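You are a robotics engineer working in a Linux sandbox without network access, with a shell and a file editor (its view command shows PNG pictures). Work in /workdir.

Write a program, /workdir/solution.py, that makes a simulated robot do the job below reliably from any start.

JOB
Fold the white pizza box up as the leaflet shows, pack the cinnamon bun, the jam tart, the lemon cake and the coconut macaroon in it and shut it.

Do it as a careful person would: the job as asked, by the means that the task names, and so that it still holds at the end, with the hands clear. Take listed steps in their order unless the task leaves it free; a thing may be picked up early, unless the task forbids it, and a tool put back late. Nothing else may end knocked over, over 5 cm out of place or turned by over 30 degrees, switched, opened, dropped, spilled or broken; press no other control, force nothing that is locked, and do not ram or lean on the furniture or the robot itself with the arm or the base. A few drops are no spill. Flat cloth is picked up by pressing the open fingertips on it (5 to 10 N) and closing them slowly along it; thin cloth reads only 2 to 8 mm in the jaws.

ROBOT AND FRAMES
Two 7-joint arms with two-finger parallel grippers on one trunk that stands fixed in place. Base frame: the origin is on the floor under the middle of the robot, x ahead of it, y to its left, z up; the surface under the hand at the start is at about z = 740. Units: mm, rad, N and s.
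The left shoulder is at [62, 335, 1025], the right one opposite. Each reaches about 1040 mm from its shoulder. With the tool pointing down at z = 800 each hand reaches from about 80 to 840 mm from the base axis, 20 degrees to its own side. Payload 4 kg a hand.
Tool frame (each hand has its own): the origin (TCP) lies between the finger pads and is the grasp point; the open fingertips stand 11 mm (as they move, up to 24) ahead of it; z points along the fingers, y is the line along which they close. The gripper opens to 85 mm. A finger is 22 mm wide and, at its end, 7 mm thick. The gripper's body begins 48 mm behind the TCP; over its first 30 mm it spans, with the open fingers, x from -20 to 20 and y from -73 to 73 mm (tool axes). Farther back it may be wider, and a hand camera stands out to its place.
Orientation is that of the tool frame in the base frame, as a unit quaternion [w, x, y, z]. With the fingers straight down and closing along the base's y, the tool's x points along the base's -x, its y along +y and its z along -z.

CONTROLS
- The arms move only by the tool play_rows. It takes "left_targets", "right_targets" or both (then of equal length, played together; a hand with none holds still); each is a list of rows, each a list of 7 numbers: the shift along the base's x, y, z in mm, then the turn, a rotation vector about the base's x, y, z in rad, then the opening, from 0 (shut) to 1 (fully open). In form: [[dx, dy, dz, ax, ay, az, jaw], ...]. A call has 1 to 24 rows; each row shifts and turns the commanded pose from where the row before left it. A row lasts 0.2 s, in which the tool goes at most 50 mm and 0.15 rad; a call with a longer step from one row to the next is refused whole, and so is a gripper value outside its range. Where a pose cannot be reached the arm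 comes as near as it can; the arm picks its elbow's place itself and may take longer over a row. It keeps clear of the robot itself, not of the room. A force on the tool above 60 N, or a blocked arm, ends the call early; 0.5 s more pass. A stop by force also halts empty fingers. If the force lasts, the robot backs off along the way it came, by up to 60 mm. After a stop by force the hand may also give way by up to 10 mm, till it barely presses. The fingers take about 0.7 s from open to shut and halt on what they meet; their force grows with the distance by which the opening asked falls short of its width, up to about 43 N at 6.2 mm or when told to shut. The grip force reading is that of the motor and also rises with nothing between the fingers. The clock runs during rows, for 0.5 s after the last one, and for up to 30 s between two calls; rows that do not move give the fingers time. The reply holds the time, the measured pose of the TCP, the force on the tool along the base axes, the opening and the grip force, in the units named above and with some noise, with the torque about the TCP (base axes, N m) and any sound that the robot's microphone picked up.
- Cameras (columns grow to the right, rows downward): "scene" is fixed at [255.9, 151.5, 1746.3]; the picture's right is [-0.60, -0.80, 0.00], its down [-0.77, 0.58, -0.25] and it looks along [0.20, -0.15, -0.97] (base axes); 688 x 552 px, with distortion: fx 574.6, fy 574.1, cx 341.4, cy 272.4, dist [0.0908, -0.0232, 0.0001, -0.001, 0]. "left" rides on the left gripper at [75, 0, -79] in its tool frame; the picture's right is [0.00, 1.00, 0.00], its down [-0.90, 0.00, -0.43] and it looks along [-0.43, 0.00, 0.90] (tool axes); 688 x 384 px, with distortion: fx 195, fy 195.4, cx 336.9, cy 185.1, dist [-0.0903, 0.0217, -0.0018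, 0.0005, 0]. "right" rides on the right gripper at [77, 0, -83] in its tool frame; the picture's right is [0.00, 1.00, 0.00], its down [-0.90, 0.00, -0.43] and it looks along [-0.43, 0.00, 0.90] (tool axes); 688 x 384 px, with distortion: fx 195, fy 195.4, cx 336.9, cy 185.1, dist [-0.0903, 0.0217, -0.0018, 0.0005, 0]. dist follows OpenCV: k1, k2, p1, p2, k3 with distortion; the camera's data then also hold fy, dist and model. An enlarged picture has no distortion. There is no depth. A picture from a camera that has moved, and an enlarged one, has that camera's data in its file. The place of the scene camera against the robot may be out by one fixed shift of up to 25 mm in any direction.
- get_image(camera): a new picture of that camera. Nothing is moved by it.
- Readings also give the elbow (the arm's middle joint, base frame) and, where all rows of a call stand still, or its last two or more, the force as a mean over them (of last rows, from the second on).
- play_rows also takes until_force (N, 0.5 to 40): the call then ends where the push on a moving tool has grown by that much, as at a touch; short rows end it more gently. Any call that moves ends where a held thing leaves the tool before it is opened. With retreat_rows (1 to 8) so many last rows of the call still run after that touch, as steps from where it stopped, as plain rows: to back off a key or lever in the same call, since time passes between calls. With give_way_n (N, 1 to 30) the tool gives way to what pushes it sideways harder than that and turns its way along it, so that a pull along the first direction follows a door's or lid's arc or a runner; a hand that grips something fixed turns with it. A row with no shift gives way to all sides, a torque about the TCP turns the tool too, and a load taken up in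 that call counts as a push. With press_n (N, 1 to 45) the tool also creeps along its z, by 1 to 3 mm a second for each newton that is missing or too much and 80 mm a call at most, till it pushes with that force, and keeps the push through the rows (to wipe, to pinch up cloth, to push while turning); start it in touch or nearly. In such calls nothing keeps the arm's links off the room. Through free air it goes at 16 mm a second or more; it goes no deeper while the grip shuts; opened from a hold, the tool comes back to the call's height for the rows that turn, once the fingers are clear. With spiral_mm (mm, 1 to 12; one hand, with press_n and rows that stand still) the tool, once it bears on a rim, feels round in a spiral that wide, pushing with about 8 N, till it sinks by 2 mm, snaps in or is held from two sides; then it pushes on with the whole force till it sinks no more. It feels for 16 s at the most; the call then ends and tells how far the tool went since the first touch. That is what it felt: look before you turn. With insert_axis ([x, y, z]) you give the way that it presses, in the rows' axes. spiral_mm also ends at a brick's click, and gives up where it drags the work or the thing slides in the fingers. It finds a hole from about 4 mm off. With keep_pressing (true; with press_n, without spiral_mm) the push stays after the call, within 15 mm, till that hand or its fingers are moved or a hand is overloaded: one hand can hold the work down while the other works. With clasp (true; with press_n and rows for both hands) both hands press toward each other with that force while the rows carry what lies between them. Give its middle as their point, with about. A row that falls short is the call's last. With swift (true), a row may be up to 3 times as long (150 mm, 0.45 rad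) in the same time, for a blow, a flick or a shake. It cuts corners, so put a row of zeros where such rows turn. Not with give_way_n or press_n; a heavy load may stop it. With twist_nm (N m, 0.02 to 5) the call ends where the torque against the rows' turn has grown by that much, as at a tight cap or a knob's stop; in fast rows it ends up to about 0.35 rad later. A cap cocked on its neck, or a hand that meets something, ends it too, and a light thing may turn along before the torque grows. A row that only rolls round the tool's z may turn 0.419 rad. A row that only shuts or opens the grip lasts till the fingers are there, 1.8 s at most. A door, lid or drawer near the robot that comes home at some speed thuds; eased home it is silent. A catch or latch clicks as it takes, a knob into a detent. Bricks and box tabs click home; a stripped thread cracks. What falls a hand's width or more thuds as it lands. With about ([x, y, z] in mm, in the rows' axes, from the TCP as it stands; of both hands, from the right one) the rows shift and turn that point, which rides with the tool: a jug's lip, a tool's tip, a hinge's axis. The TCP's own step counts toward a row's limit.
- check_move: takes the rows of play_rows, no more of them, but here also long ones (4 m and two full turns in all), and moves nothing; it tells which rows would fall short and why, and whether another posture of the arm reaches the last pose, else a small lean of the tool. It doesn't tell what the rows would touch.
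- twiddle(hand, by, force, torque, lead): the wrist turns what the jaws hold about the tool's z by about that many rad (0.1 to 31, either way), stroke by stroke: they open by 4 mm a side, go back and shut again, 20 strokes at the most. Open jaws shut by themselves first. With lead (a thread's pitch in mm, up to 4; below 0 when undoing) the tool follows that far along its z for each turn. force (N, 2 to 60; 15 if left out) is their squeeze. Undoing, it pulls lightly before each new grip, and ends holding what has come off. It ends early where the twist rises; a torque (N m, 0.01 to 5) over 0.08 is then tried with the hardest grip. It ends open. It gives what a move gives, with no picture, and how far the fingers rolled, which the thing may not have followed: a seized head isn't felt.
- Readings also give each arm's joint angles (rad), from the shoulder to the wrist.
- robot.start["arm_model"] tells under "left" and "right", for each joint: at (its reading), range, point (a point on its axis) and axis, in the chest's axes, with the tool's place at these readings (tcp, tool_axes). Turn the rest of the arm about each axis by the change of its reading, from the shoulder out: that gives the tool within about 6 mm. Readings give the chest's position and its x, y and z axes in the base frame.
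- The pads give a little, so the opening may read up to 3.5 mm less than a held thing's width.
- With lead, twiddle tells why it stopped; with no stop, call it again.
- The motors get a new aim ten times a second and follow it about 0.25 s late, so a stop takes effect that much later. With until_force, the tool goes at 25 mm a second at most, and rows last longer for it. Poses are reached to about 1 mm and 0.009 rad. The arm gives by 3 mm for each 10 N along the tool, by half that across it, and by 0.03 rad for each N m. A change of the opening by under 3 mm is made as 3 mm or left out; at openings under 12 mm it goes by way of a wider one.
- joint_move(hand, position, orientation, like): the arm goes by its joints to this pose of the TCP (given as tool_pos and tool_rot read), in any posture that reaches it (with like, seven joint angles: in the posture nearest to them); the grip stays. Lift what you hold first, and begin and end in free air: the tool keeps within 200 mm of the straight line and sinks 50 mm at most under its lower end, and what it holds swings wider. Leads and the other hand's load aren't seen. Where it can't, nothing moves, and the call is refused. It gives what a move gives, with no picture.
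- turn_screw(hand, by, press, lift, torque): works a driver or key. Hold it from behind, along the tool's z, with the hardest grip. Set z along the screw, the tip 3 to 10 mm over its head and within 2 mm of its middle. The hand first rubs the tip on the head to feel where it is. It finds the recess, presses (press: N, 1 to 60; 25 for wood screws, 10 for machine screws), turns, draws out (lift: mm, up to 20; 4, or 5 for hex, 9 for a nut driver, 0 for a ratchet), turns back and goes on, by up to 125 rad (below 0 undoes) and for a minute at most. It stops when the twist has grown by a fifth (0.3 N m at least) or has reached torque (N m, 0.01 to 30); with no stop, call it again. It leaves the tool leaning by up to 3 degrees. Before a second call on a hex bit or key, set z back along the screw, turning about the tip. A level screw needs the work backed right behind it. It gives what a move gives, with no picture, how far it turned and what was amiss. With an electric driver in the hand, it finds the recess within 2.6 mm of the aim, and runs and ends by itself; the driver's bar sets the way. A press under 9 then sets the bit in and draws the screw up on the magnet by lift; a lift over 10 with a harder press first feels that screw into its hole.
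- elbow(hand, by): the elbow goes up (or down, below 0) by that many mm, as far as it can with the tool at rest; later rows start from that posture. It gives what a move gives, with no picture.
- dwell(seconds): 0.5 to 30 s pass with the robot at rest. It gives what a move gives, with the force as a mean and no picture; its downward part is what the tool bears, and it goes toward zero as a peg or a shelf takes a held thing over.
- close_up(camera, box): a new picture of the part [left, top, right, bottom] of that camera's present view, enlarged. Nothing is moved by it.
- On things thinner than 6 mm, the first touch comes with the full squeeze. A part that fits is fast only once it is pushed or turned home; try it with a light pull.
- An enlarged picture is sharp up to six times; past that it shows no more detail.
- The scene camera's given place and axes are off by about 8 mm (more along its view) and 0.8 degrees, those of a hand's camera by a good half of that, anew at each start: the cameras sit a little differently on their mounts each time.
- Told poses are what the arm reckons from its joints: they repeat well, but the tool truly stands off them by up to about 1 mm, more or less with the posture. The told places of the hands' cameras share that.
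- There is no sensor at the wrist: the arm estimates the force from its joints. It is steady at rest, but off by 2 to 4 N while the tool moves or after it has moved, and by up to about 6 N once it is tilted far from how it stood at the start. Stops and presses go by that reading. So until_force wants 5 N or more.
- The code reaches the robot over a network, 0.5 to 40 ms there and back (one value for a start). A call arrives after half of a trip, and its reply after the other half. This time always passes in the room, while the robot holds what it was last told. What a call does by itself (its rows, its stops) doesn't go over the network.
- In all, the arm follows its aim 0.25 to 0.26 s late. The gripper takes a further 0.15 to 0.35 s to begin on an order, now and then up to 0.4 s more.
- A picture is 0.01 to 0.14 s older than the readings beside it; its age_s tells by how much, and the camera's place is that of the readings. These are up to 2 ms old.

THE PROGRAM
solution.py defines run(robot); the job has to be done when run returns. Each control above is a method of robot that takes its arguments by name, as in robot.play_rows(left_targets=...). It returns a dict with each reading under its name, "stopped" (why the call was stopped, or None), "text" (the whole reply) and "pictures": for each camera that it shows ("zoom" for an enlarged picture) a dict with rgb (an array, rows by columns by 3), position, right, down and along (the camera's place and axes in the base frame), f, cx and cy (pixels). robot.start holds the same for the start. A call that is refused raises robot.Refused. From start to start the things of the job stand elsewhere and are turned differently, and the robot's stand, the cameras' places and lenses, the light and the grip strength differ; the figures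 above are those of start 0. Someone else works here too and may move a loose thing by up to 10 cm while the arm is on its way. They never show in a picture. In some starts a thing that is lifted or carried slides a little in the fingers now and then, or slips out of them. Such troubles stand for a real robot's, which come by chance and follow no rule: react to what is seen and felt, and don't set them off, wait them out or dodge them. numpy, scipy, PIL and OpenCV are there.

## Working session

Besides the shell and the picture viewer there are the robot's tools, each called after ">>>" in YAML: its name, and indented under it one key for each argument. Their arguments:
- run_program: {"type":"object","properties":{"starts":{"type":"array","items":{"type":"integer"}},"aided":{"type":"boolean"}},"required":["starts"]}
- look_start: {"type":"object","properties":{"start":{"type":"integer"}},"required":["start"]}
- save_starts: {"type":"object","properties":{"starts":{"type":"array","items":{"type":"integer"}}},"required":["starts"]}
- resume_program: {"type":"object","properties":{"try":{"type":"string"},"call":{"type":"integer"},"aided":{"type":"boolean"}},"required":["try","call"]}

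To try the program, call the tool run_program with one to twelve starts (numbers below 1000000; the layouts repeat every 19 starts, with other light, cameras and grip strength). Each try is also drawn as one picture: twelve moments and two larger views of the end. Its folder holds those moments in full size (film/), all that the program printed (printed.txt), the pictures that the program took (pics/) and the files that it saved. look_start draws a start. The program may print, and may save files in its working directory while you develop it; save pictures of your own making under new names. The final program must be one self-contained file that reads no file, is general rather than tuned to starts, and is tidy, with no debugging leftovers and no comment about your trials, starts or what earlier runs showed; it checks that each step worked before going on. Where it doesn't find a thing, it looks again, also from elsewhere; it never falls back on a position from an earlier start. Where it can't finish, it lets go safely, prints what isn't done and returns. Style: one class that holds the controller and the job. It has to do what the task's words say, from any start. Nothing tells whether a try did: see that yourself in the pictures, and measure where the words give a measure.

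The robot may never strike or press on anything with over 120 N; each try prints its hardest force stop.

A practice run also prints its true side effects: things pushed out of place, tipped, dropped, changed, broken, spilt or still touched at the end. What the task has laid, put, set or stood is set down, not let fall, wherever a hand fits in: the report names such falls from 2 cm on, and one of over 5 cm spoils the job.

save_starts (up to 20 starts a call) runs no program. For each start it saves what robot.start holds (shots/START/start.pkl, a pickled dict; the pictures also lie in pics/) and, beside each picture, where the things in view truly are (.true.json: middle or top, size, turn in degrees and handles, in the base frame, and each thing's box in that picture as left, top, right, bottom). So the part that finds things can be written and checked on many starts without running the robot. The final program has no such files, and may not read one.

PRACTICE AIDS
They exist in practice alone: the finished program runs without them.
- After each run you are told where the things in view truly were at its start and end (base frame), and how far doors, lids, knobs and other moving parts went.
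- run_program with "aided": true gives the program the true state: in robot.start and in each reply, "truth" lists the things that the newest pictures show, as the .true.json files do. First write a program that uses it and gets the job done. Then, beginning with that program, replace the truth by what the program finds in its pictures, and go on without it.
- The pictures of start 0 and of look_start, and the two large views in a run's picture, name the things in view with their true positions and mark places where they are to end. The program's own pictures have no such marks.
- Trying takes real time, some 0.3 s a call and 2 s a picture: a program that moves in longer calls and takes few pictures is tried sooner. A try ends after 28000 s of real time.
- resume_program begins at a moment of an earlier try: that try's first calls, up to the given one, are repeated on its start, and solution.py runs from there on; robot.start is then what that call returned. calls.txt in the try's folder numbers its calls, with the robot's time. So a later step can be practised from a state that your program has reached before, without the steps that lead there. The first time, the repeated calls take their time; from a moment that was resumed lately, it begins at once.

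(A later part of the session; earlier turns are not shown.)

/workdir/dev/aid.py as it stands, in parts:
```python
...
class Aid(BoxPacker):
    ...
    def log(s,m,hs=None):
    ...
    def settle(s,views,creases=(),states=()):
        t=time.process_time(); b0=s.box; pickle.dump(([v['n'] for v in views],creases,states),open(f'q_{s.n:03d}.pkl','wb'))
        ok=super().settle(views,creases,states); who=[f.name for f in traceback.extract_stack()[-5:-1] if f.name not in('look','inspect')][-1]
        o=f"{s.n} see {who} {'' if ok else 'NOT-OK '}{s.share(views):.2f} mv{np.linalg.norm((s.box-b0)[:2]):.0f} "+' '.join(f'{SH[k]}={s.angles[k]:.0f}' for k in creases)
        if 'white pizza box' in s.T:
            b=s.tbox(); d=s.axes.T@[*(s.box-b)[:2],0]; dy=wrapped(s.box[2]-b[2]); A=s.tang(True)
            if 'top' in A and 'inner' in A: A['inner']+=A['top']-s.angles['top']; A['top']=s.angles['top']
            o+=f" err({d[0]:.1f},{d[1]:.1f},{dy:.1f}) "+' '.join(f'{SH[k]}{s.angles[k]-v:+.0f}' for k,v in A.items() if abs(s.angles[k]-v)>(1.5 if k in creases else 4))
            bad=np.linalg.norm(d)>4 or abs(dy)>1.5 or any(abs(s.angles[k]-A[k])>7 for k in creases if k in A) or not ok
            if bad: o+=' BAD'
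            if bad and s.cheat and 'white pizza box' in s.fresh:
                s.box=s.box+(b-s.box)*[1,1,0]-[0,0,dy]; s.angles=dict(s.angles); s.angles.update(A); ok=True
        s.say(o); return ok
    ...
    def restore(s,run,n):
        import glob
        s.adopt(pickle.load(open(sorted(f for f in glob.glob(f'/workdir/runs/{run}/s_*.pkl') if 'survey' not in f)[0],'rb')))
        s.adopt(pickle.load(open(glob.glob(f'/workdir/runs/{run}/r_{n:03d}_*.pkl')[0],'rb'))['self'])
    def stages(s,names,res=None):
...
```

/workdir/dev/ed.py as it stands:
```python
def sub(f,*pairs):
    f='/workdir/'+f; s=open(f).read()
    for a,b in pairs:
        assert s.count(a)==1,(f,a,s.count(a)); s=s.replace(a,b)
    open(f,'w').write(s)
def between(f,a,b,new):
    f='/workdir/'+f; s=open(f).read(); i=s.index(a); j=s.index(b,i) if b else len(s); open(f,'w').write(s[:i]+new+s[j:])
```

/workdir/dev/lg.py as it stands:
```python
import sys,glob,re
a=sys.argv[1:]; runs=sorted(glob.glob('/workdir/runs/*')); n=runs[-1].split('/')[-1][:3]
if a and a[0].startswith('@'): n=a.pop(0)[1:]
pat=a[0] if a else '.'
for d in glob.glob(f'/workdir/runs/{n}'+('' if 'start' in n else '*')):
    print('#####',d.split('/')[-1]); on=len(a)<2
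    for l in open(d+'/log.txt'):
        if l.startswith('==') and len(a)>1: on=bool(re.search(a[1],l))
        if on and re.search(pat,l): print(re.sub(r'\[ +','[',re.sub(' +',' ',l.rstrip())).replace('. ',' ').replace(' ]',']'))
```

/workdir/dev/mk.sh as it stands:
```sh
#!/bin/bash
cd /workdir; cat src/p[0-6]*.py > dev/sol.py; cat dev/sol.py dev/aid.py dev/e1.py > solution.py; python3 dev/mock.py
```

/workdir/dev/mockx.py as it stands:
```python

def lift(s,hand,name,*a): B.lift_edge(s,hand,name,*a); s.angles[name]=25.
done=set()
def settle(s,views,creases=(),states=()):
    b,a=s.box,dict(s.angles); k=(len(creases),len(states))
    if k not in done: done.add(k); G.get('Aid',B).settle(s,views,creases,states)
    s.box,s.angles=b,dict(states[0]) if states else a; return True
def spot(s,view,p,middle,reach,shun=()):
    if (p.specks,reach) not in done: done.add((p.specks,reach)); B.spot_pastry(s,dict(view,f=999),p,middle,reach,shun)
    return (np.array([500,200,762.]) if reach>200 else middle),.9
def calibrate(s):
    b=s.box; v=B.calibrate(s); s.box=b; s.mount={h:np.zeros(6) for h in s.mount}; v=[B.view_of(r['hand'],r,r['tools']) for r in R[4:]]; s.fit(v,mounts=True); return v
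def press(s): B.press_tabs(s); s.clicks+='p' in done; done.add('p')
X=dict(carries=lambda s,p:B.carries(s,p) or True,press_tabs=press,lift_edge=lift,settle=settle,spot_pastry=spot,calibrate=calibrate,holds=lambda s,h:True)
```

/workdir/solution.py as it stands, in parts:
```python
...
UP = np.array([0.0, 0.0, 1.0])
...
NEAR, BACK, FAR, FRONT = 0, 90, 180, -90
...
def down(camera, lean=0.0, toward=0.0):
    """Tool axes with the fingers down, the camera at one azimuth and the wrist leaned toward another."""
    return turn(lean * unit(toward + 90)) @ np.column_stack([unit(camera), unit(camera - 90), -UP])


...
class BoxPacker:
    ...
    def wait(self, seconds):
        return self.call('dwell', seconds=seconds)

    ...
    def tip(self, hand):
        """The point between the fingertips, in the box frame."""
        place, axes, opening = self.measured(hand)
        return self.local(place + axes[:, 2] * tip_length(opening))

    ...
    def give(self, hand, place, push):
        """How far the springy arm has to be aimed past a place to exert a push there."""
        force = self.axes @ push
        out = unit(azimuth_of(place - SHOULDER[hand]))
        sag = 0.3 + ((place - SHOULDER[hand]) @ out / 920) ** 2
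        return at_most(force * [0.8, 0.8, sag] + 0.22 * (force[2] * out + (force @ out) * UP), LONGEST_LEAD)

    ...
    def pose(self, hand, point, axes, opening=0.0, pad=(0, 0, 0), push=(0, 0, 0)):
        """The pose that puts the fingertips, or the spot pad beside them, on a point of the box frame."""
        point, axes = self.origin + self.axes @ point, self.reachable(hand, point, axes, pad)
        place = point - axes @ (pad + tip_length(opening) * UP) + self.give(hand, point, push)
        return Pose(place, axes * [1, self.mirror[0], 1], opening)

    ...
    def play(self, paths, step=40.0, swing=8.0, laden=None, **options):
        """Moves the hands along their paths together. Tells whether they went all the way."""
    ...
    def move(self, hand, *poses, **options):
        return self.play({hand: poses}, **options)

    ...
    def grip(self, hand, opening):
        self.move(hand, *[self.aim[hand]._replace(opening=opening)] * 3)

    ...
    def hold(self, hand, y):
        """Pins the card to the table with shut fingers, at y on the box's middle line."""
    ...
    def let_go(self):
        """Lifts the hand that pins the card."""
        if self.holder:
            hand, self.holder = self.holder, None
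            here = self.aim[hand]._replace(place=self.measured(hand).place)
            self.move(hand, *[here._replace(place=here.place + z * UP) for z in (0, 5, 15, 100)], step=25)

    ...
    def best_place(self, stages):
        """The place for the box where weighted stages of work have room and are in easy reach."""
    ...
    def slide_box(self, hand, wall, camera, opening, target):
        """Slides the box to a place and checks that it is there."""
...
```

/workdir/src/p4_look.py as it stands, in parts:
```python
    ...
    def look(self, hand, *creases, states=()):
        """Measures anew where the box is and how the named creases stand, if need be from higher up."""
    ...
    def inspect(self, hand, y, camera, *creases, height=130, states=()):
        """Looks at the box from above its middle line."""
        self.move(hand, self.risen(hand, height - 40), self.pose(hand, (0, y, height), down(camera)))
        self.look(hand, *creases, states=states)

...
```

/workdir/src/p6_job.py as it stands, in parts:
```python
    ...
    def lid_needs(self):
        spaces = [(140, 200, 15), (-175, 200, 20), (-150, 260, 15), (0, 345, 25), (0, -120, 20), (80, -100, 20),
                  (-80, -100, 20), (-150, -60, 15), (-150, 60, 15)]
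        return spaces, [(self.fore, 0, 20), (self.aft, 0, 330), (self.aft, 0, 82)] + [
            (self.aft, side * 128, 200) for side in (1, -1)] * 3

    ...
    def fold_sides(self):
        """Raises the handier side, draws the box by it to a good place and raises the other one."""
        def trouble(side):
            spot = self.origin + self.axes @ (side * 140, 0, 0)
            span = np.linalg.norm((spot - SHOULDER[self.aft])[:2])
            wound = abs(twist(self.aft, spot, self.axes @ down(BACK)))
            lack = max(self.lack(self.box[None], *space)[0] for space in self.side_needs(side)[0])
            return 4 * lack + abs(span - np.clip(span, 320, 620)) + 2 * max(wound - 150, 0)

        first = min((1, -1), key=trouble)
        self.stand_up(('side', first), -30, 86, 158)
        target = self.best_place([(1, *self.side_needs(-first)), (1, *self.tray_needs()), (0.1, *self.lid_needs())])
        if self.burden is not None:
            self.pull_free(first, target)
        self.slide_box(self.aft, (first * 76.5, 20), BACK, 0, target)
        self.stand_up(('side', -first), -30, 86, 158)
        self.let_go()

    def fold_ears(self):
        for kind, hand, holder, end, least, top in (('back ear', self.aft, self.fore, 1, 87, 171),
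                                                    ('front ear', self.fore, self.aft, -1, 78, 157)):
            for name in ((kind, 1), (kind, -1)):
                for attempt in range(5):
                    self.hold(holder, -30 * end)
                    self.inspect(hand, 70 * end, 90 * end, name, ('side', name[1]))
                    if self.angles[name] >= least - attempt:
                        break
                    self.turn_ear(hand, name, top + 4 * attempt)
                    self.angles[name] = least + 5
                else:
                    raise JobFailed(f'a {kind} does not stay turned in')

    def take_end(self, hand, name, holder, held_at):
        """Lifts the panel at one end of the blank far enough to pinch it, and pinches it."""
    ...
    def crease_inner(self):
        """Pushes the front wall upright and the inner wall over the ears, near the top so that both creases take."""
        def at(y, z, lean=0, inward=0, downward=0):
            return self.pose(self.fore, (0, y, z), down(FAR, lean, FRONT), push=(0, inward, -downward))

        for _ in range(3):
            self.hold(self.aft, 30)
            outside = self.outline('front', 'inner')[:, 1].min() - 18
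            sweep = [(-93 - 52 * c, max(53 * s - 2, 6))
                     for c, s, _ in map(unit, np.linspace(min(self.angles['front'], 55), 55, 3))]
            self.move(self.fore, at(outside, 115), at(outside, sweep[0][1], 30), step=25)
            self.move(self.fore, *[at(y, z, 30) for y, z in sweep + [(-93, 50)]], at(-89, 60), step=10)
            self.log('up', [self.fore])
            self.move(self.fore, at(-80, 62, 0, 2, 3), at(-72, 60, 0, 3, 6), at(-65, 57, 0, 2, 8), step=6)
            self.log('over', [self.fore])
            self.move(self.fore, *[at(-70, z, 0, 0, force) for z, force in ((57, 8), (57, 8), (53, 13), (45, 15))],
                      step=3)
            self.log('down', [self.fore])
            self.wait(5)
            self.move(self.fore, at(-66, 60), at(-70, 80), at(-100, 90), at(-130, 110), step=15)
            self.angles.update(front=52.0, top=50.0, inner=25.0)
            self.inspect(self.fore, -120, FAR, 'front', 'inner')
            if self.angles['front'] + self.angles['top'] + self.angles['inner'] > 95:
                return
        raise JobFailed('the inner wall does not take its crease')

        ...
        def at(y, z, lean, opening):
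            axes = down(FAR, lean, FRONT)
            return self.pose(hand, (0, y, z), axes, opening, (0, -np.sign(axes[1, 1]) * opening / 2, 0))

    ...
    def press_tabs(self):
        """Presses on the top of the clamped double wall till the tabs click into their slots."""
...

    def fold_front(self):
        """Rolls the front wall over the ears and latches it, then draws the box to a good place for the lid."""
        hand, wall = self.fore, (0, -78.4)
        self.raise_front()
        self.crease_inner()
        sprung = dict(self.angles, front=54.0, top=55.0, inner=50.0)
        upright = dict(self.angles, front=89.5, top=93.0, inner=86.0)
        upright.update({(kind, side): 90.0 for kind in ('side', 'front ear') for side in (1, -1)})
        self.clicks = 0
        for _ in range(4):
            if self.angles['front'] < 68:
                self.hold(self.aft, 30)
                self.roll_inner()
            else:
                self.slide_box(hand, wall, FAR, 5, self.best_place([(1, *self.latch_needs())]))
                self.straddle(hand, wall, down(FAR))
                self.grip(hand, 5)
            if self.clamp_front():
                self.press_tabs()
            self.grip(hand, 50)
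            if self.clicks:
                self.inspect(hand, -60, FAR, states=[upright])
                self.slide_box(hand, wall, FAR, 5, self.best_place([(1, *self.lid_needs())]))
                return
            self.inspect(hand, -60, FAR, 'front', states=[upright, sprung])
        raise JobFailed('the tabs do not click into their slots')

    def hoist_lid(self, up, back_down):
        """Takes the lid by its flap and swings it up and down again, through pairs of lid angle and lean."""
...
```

```bash
cd /workdir && python3 - <<'E'
import sys; sys.path.insert(0,'dev')
from ed import *
between('src/p6_job.py','''        self.let_go()
        self.move(self.aft, at(-20, 80), at(-84, 70), step=15)''','    def fold_front(self):','''        self.let_go()
        clamp, y = self.aim[self.fore], -82.5
        self.move(self.aft, at(-20, 80), at(y, 70), at(y, 62), at(y, 58), step=15)
        for force, drag in ((15, 0), (25, 0), (32, 0), (38, 10), (42, 20), (45, 30), (47, 35)):
            latched = self.clicks > 0
            dragging = clamp._replace(place=clamp.place + self.give(self.fore, clamp.place, -drag * UP))
            self.play({self.aft: [at(y, 58, force)], self.fore: [dragging]}, step=3)
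            self.log('press')
            slipped_off = self.tip(self.aft)[2] < 48
            if latched or slipped_off:
                break
            y += 0.6 * np.clip(self.tip(self.fore)[1] - 4 - self.tip(self.aft)[1], -3, 3)
        self.wait(3)
        self.play({self.aft: [at(y, 60), at(y, 70), at(20, 90)], self.fore: [clamp]}, step=15)
        self.move(self.aft, self.pose(self.aft, (0, 200, 150), down(BACK)))

''')
sub('src/p6_job.py',('''                self.press_tabs()
            self.grip(hand, 50)
            if self.clicks:
                self.inspect(hand, -60, FAR, states=[upright])
                self.slide_box(hand, wall, FAR, 5, self.best_place([(1, *self.lid_needs())]))
                return
''','''                self.press_tabs()
            self.angles = dict(upright)
            if self.clicks:
                self.grip(hand, 50)
                self.inspect(hand, -60, FAR)
                self.slide_box(hand, wall, FAR, 5, self.best_place([(1, *self.lid_needs())]))
                return
            self.hold(self.aft, 30)
            self.grip(hand, 50)
'''))
E
sed -n 48,73p src/p4_look.py; cat > dev/e1.py <<'E'
class D(Aid):
    def raise_front(s): pass
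def run(robot):
    s=D(robot); s.restore('059_start73',246); s.angles.update(front=48.,inner=10.); s.look(s.fore); s.stages(['fold_front'])
E
cat src/p[0-6]*.py dev/aid.py dev/e1.py > solution.py
```

```text
        pitch = 1.0 if name in ('back', 'lid') else 2.0
        for angle in np.arange(-50 if 'ear' in name[0] else 0, max(expected, 55) + 14, pitch):
            self.angles[name] = angle
            merits[angle] = self.merit(views) - np.sqrt(2 * abs(angle - expected) + 8)
        self.angles[name] = max(merits, key=merits.get)

    def settle(self, views, creases=(), states=()):
        """Fits the box to the views, in each likely state, from where it was and from wherever else it may be."""
        box, angles = self.box, self.angles
        fits = []
        for state in states or [angles]:
            self.angles = state
            self.search(views, box[:2] - 128, box[:2] + 132, box[2] + np.arange(-36, 37, 3))
            moved = np.linalg.norm((self.box - box) * (1, 1, 3)) > 6
            for doubt, start in [(0, box)] + [(8, self.box)] * int(moved):
                self.box, self.angles = start, dict(state)
                self.fit(views, creases, spans=(7, 4))
                for name in creases:
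                    self.scan(views, name, state[name])
                self.fit(views, creases, spans=(4, 3))
                fits.append((self.merit(views) - doubt, self.box, self.angles))
        _, self.box, self.angles = max(fits, key=lambda fit: fit[0])
        if self.share(views) > 0.45:
            return True
        self.box, self.angles = box, angles
        return False
```

>>> resume_program:
  try: "059_start73"
  call: 246
  aided: true

```text
start 73: the program ran to its end; ended at 495 s after 40 calls; force stops 0; side effects: none; picture: runs/071_start73/film.png
truly, at the start (base frame, mm): white pizza box middle [328.0, -187.0, 741.0], turned -154.0 degrees; cinnamon bun middle [423.0, 121.0, 759.0], turned 115.0 degrees; white pizza box inside top [328.0, -188.0, 743.0], turned -154.0 degrees; jam tart middle [387.0, 197.0, 759.0], turned -165.0 degrees; lemon cake middle [347.0, 85.0, 760.0], turned -85.0 degrees; coconut macaroon middle [311.0, 161.0, 761.0], turned -5.0 degrees; white pizza box left lid wing middle [501.0, -337.0, 741.0], turned to 0.0 degrees (shut 90.0, open 0.0); white pizza box lid middle [418.0, -373.0, 741.0], turned to 0.0 degrees (shut 90.0, open 0.0); white pizza box left back ear middle [465.0, -238.0, 741.0], turned to 0.0 degrees (shut 90.0, open 0.0); white pizza box lid flap middle [460.0, -460.0, 741.0], turned to 0.0 degrees (shut 90.0, open 0.0); white pizza box back wall middle [374.0, -282.0, 741.0], turned to -0.0 degrees (shut 90.0, open 0.0); white pizza box right lid wing middle [337.0, -416.0, 741.0], turned to 0.0 degrees (shut 90.0, open 0.0); white pizza box left side middle [419.0, -143.0, 741.0], turned to -0.0 degrees (shut 90.0, open 0.0); white pizza box right back ear middle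 [283.0, -326.0, 741.0], turned to 0.0 degrees (shut 90.0, open 0.0); small cake board middle [367.0, 141.0, 744.0], turned -65.0 degrees; small red t-shirt middle [673.0, -551.0, 772.0], its own corners (two of the hem, then the upper outer ends) [[594.0, -555.0, 741.0], [666.0, -547.0, 741.0], [722.0, -649.0, 741.0], [618.0, -474.0, 741.0]], the middle of its top edge [757.0, -573.0, 745.0], 20% lying open
truly, at the end (base frame, mm): white pizza box middle [400.0, -218.0, 742.0], turned -165.0 degrees; cinnamon bun middle [423.0, 121.0, 759.0], turned 115.0 degrees; white pizza box inside top [400.0, -220.0, 743.0], turned -165.0 degrees; jam tart middle [387.0, 197.0, 759.0], turned -165.0 degrees; lemon cake middle [347.0, 85.0, 760.0], turned -85.0 degrees; coconut macaroon middle [311.0, 161.0, 761.0], turned -5.0 degrees; white pizza box wall top middle [380.0, -142.0, 791.0], turned to 84.4 degrees (shut 90.0, open 0.0); white pizza box inner wall middle [381.0, -146.0, 767.0], turned to 94.7 degrees (shut 90.0, open 0.0); white pizza box front wall middle [379.0, -139.0, 766.0], turned to 89.4 degrees (shut 90.0, open 0.0); white pizza box right side middle [326.0, -238.0, 766.0], turned to 89.9 degrees (shut 90.0, open 0.0); white pizza box left side middle [474.0, -198.0, 766.0], turned to 90.3 degrees (shut 90.0, open 0.0); white pizza box right back ear middle [371.0, -301.0, 766.0], turned to 100.8 degrees (shut 90.0, open 0.0); white pizza box left back ear middle [467.0, -276.0, 766.0], turned to 99.7 degrees (shut 90.0, open 0.0); white pizza box back wall middle [427.0, -321.0, 742.0], turned to -0.0 degrees (shut 90.0, open 0.0); white pizza box lid middle [454.0, -418.0, 741.0], turned to 0.0 degrees (shut 90.0, open 0.0); white pizza box right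 lid wing middle [367.0, -445.0, 742.0], turned to 0.1 degrees (shut 90.0, open 0.0)
truly, parts that move: white pizza box left lid wing turns from 90 (shut) to 0 (open) degrees: 0 at the start, 0 to 0 on the way, 0 at the end; white pizza box lid turns from 90 (shut) to 0 (open) degrees: 0 at the start, 0 to 0 on the way, 0 at the end; white pizza box left back ear turns from 90 (shut) to 0 (open) degrees: 0 at the start, 0 to 99.7 on the way, 99.7 at the end; white pizza box lid flap turns from 90 (shut) to 0 (open) degrees: 0 at the start, 0 to 0 on the way, 0 at the end; white pizza box back wall turns from 90 (shut) to 0 (open) degrees: -0 at the start, -0.1 to 0.3 on the way, -0 at the end; white pizza box right lid wing turns from 90 (shut) to 0 (open) degrees: 0 at the start, 0 to 0.1 on the way, 0.1 at the end; white pizza box left side turns from 90 (shut) to 0 (open) degrees: -0 at the start, -0 to 90.4 on the way, 90.3 at the end; white pizza box right back ear turns from 90 (shut) to 0 (open) degrees: 0 at the start, 0 to 100.9 on the way, 100.8 at the end
```

```bash
cd /workdir && python3 dev/lg.py
```

```text
##### 071_start73
248 see run 0.72 mv2 err(-0.8,-1.0,-0.3)
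== fold_front call 248 t 415.7
250 up l[2 -88.6 58.6] P[0 7 -2] box(0.9,1.1,0.4) WT9 IW12 BW0
251 over l[0.9 -64.1 54.9] P[2 5 -7] box(0.8,1.2,0.4) WT63 IW21 nFE103 fFE112
252 down l[0.8 -66.6 45.9] P[0 0 -18] box(0.9,1.0,0.4) FW88 WT98 IW23 nS90 nFE90 fS90 fFE90
257 see crease_inner 0.65 mv3 FW=48 IW=21 err(-2.4,1.4,-1.0) FW-4 IW+6
260 hook l[0.7 -69.1 61.3] P[0 6 -1] w46.9/1.5 box(2.4,-1.4,1.0) FW90 WT56 IW9
261 roll l[2.1 -63.9 44.4] P[0 7 -2] w44.5/2.3 box(2.4,-1.4,1.0) WT74 IW12
262 roll l[0.8 -70.2 32.1] P[0 8 -7] w29.9/5.1 box(2.4,-1.3,1.0) WT98 IW30
263 roll l[0.1 -74.8 25.7] P[2 8 -7] w20.7/6.3 box(2.4,-1.3,1.0) IW56
264 deep l[-0.6 -74.1 18.5] P[-1 8 -15] w22.4/9.8 box(2.4,-1.3,1.0) IW59
267 squeezed l[-0.8 -75.7 18.4] P[0 4 -15] w20.4/34.6 box(2.4,-1.5,1.0) FW89 WT94 IW67
269 cage l[-43.4 -81.4 13.6] P[-2 5 -6] w9.5/14.5 box(2.2,-1.4,1.0) WT72 IW108
 ! 272 play_rows ['run', 'stages', 'fold_front', 'press_tabs'] ['heard: click, click']
272 press l[-45.1 -78 12.7] P[2 1 -3] w9.5/14.9 r[43 -84.1 57.9] P[-2 1 -21] box(1.4,1.7,0.3) WT80 IW100
273 press l[-45.1 -77.8 12.6] P[3 1 -3] w9.5/14.5 r[43.2 -83.8 57.9] P[-1 3 -29] box(1.4,1.7,0.3) FW90
279 see fold_front 0.90 mv3 err(0.8,-1.4,0.0)
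283 slid [419.7 -156 183] [399.7 -216 195] l[40 -16.1 18.5] P[1 -1 -2] w9.5/27.1 box(22.8,61.4,11.9) WT85 IW96
286 see slide_box 0.93 mv0 err(-0.1,-1.7,-0.1)
real 112 sim 494.4
```

```bash
cd /workdir && python3 - <<'E'
import sys; sys.path.insert(0,'dev')
from ed import *
sub('src/p6_job.py',('''            self.angles.update(front=52.0, top=50.0, inner=25.0)
            self.inspect(self.fore, -120, FAR, 'front', 'inner')
            if self.angles['front'] + self.angles['top'] + self.angles['inner'] > 95:
''','''            self.angles.update(front=52.0, top=54.0, inner=12.0)
            self.inspect(self.fore, -120, FAR, 'front', 'top')
            if self.angles['front'] + self.angles['top'] > 80:
'''))
sub('dev/aid.py',("A['inner']+=A['top']-s.angles['top']; A['top']=s.angles['top']","a_,b_=('top','inner') if 'top' in creases else ('inner','top'); A[a_]+=A[b_]-s.angles[b_]; A[b_]=s.angles[b_]"))
E
echo 'def run(robot): Aid(robot).stages(ALL)' > dev/e1.py; bash dev/mk.sh; cat dev/mock.py
```

```text
FAILED Traceback (most recent call last):
  File "/workdir/solution.py", line 1561, in stages
    s.say(f'== {n} call {s.n} t {s.state["time_s"]}'); getattr(s,n)()
                                                       ~~~~~~~~~~~~^^
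  File "/workdir/solution.py", line 1387, in pack_all
    near = self.pack(pastry, near)
  File "/workdir/solution.py", line 1373, in pack
    arrived = self.pick(pastry, found[-1]) and self.set_down(pastry, found[-1])
              ~~~~~~~~~^^^^^^^^^^^^^^^^^^^
  File "/workdir/solution.py", line 1332, in pick
    if self.carries():
       ~~~~~~~~~~~~^^
TypeError: <lambda>() missing 1 required positional argument: 'p'

real 19 sim 587.0000000000007
 414 106
import os,sys,runpy
sys.path.insert(0,'/workdir/dev')
from rec import *
from scipy.spatial.transform import Rotation as Rot
os.makedirs('/tmp/mock',exist_ok=True); os.chdir('/tmp/mock')
G=runpy.run_path('/workdir/solution.py'); G=dict(G); R=load('033_start4')
import json
class Mock:
    class Refused(Exception): pass
    def __init__(s):
        s.start=pickle.load(open('/workdir/shots/4/start.pkl','rb')); s.s=dict(s.start); s.s.pop('pictures'); s.s['text']=''
        s.start['truth']=[t for c in('scene','left','right') for t in json.load(open(f'/workdir/shots/4/pics/000_{c}.true.json'))['things']]; s.i={'left':0,'right':0}
    def play_rows(s,**k):
        json.dumps(k)
        for h in('left','right'):
            rows=k.get(h+'_targets')
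            if rows is None: continue
            assert 1<=len(rows)<=24
            for r in rows:
                assert np.linalg.norm(r[:3])<=50 and np.linalg.norm(r[3:6])<=.15 and 0<=r[6]<=1,r
                s.s[h+'_tool_pos']=list(np.add(s.s[h+'_tool_pos'],r[:3])); s.s[h+'_tool_rot']=np.roll((Rot.from_rotvec(r[3:6])*Rot.from_quat(np.roll(s.s[h+'_tool_rot'],-1))).as_quat(),1); s.s[h+'_opening']=max(2.8,r[6]*85)
            n=len(rows)
        s.s['time_s']+=.2*n+.5; return dict(s.s)
    def dwell(s,seconds): assert .5<=seconds<=30; s.s['time_s']+=seconds; return dict(s.s)
    def joint_move(s,hand,position,orientation,like): json.dumps([position,orientation,like]); s.s[hand+'_tool_pos']=position; s.s[hand+'_tool_rot']=orientation; return dict(s.s)
    def get_image(s,camera):
        L=[r for r in R if r['hand']==camera]; s.i[camera]+=1; r=L[min(s.i[camera]-1,len(L)-1)]
        return dict(text='',stopped=None,pictures={camera:{k:r[k] for k in s.start['pictures']['left']}})
    def close_up(s,camera,box): json.dumps(box); r=s.get_image(camera); r['pictures']={'zoom':{k:v for k,v in r['pictures'][camera].items() if k not in('dist','fy')}}; return r
B=G['BoxPacker']; time.sleep=lambda t:0
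exec(open('/workdir/dev/mockx.py').read())
G['Dry']=type('Dry',(G.get('Truth',B),),X)
d=G['Dry'](Mock())
if 'Truth' in G:
    d.stages(G['ALL']); L=open('log.txt').read(); print(L[L.find('FAILED'):] if 'FAILED' in L else L.split('\n')[-2],d.n,d.k)
else: d.work(); print('ok')
```

```bash
cd /workdir && sed -i 's/carries=lambda s,p:/carries=lambda s:/' dev/mockx.py && grep -c "carries=lambda s:" dev/mockx.py; bash dev/mk.sh
```

```text
1
FAILED Traceback (most recent call last):
  File "/workdir/solution.py", line 1561, in stages
    s.say(f'== {n} call {s.n} t {s.state["time_s"]}'); getattr(s,n)()
                                                       ~~~~~~~~~~~~^^
  File "/workdir/solution.py", line 1387, in pack_all
    near = self.pack(pastry, near)
  File "/workdir/solution.py", line 1373, in pack
    arrived = self.pick(pastry, found[-1]) and self.set_down(pastry, found[-1])
              ~~~~~~~~~^^^^^^^^^^^^^^^^^^^
  File "/workdir/solution.py", line 1332, in pick
    if self.carries():
       ~~~~~~~~~~~~^^
  File "<string>", line 14, in <lambda>
NameError: name 'p' is not defined. Did you mean: 'np'?

real 23 sim 587.0000000000007
 414 106
```

```bash
cd /workdir && cat dev/mockx.py
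```

```text
def lift(s,hand,name,*a): B.lift_edge(s,hand,name,*a); s.angles[name]=25.
done=set()
def settle(s,views,creases=(),states=()):
    b,a=s.box,dict(s.angles); k=(len(creases),len(states))
    if k not in done: done.add(k); G.get('Aid',B).settle(s,views,creases,states)
    s.box,s.angles=b,dict(states[0]) if states else a; return True
def spot(s,view,p,middle,reach,shun=()):
    if (p.specks,reach) not in done: done.add((p.specks,reach)); B.spot_pastry(s,dict(view,f=999),p,middle,reach,shun)
    return (np.array([500,200,762.]) if reach>200 else middle),.9
def calibrate(s):
    b=s.box; v=B.calibrate(s); s.box=b; s.mount={h:np.zeros(6) for h in s.mount}; v=[B.view_of(r['hand'],r,r['tools']) for r in R[4:]]; s.fit(v,mounts=True); return v
def press(s): B.press_tabs(s); s.clicks+='p' in done; done.add('p')
X=dict(carries=lambda s:B.carries(s,p) or True,press_tabs=press,lift_edge=lift,settle=settle,spot_pastry=spot,calibrate=calibrate,holds=lambda s,h:True)
```

```bash
cd /workdir && sed -i 's/B.carries(s,p)/B.carries(s)/' dev/mockx.py; bash dev/mk.sh
```

```text
real 31 sim 734.7000000000015 526 135
```

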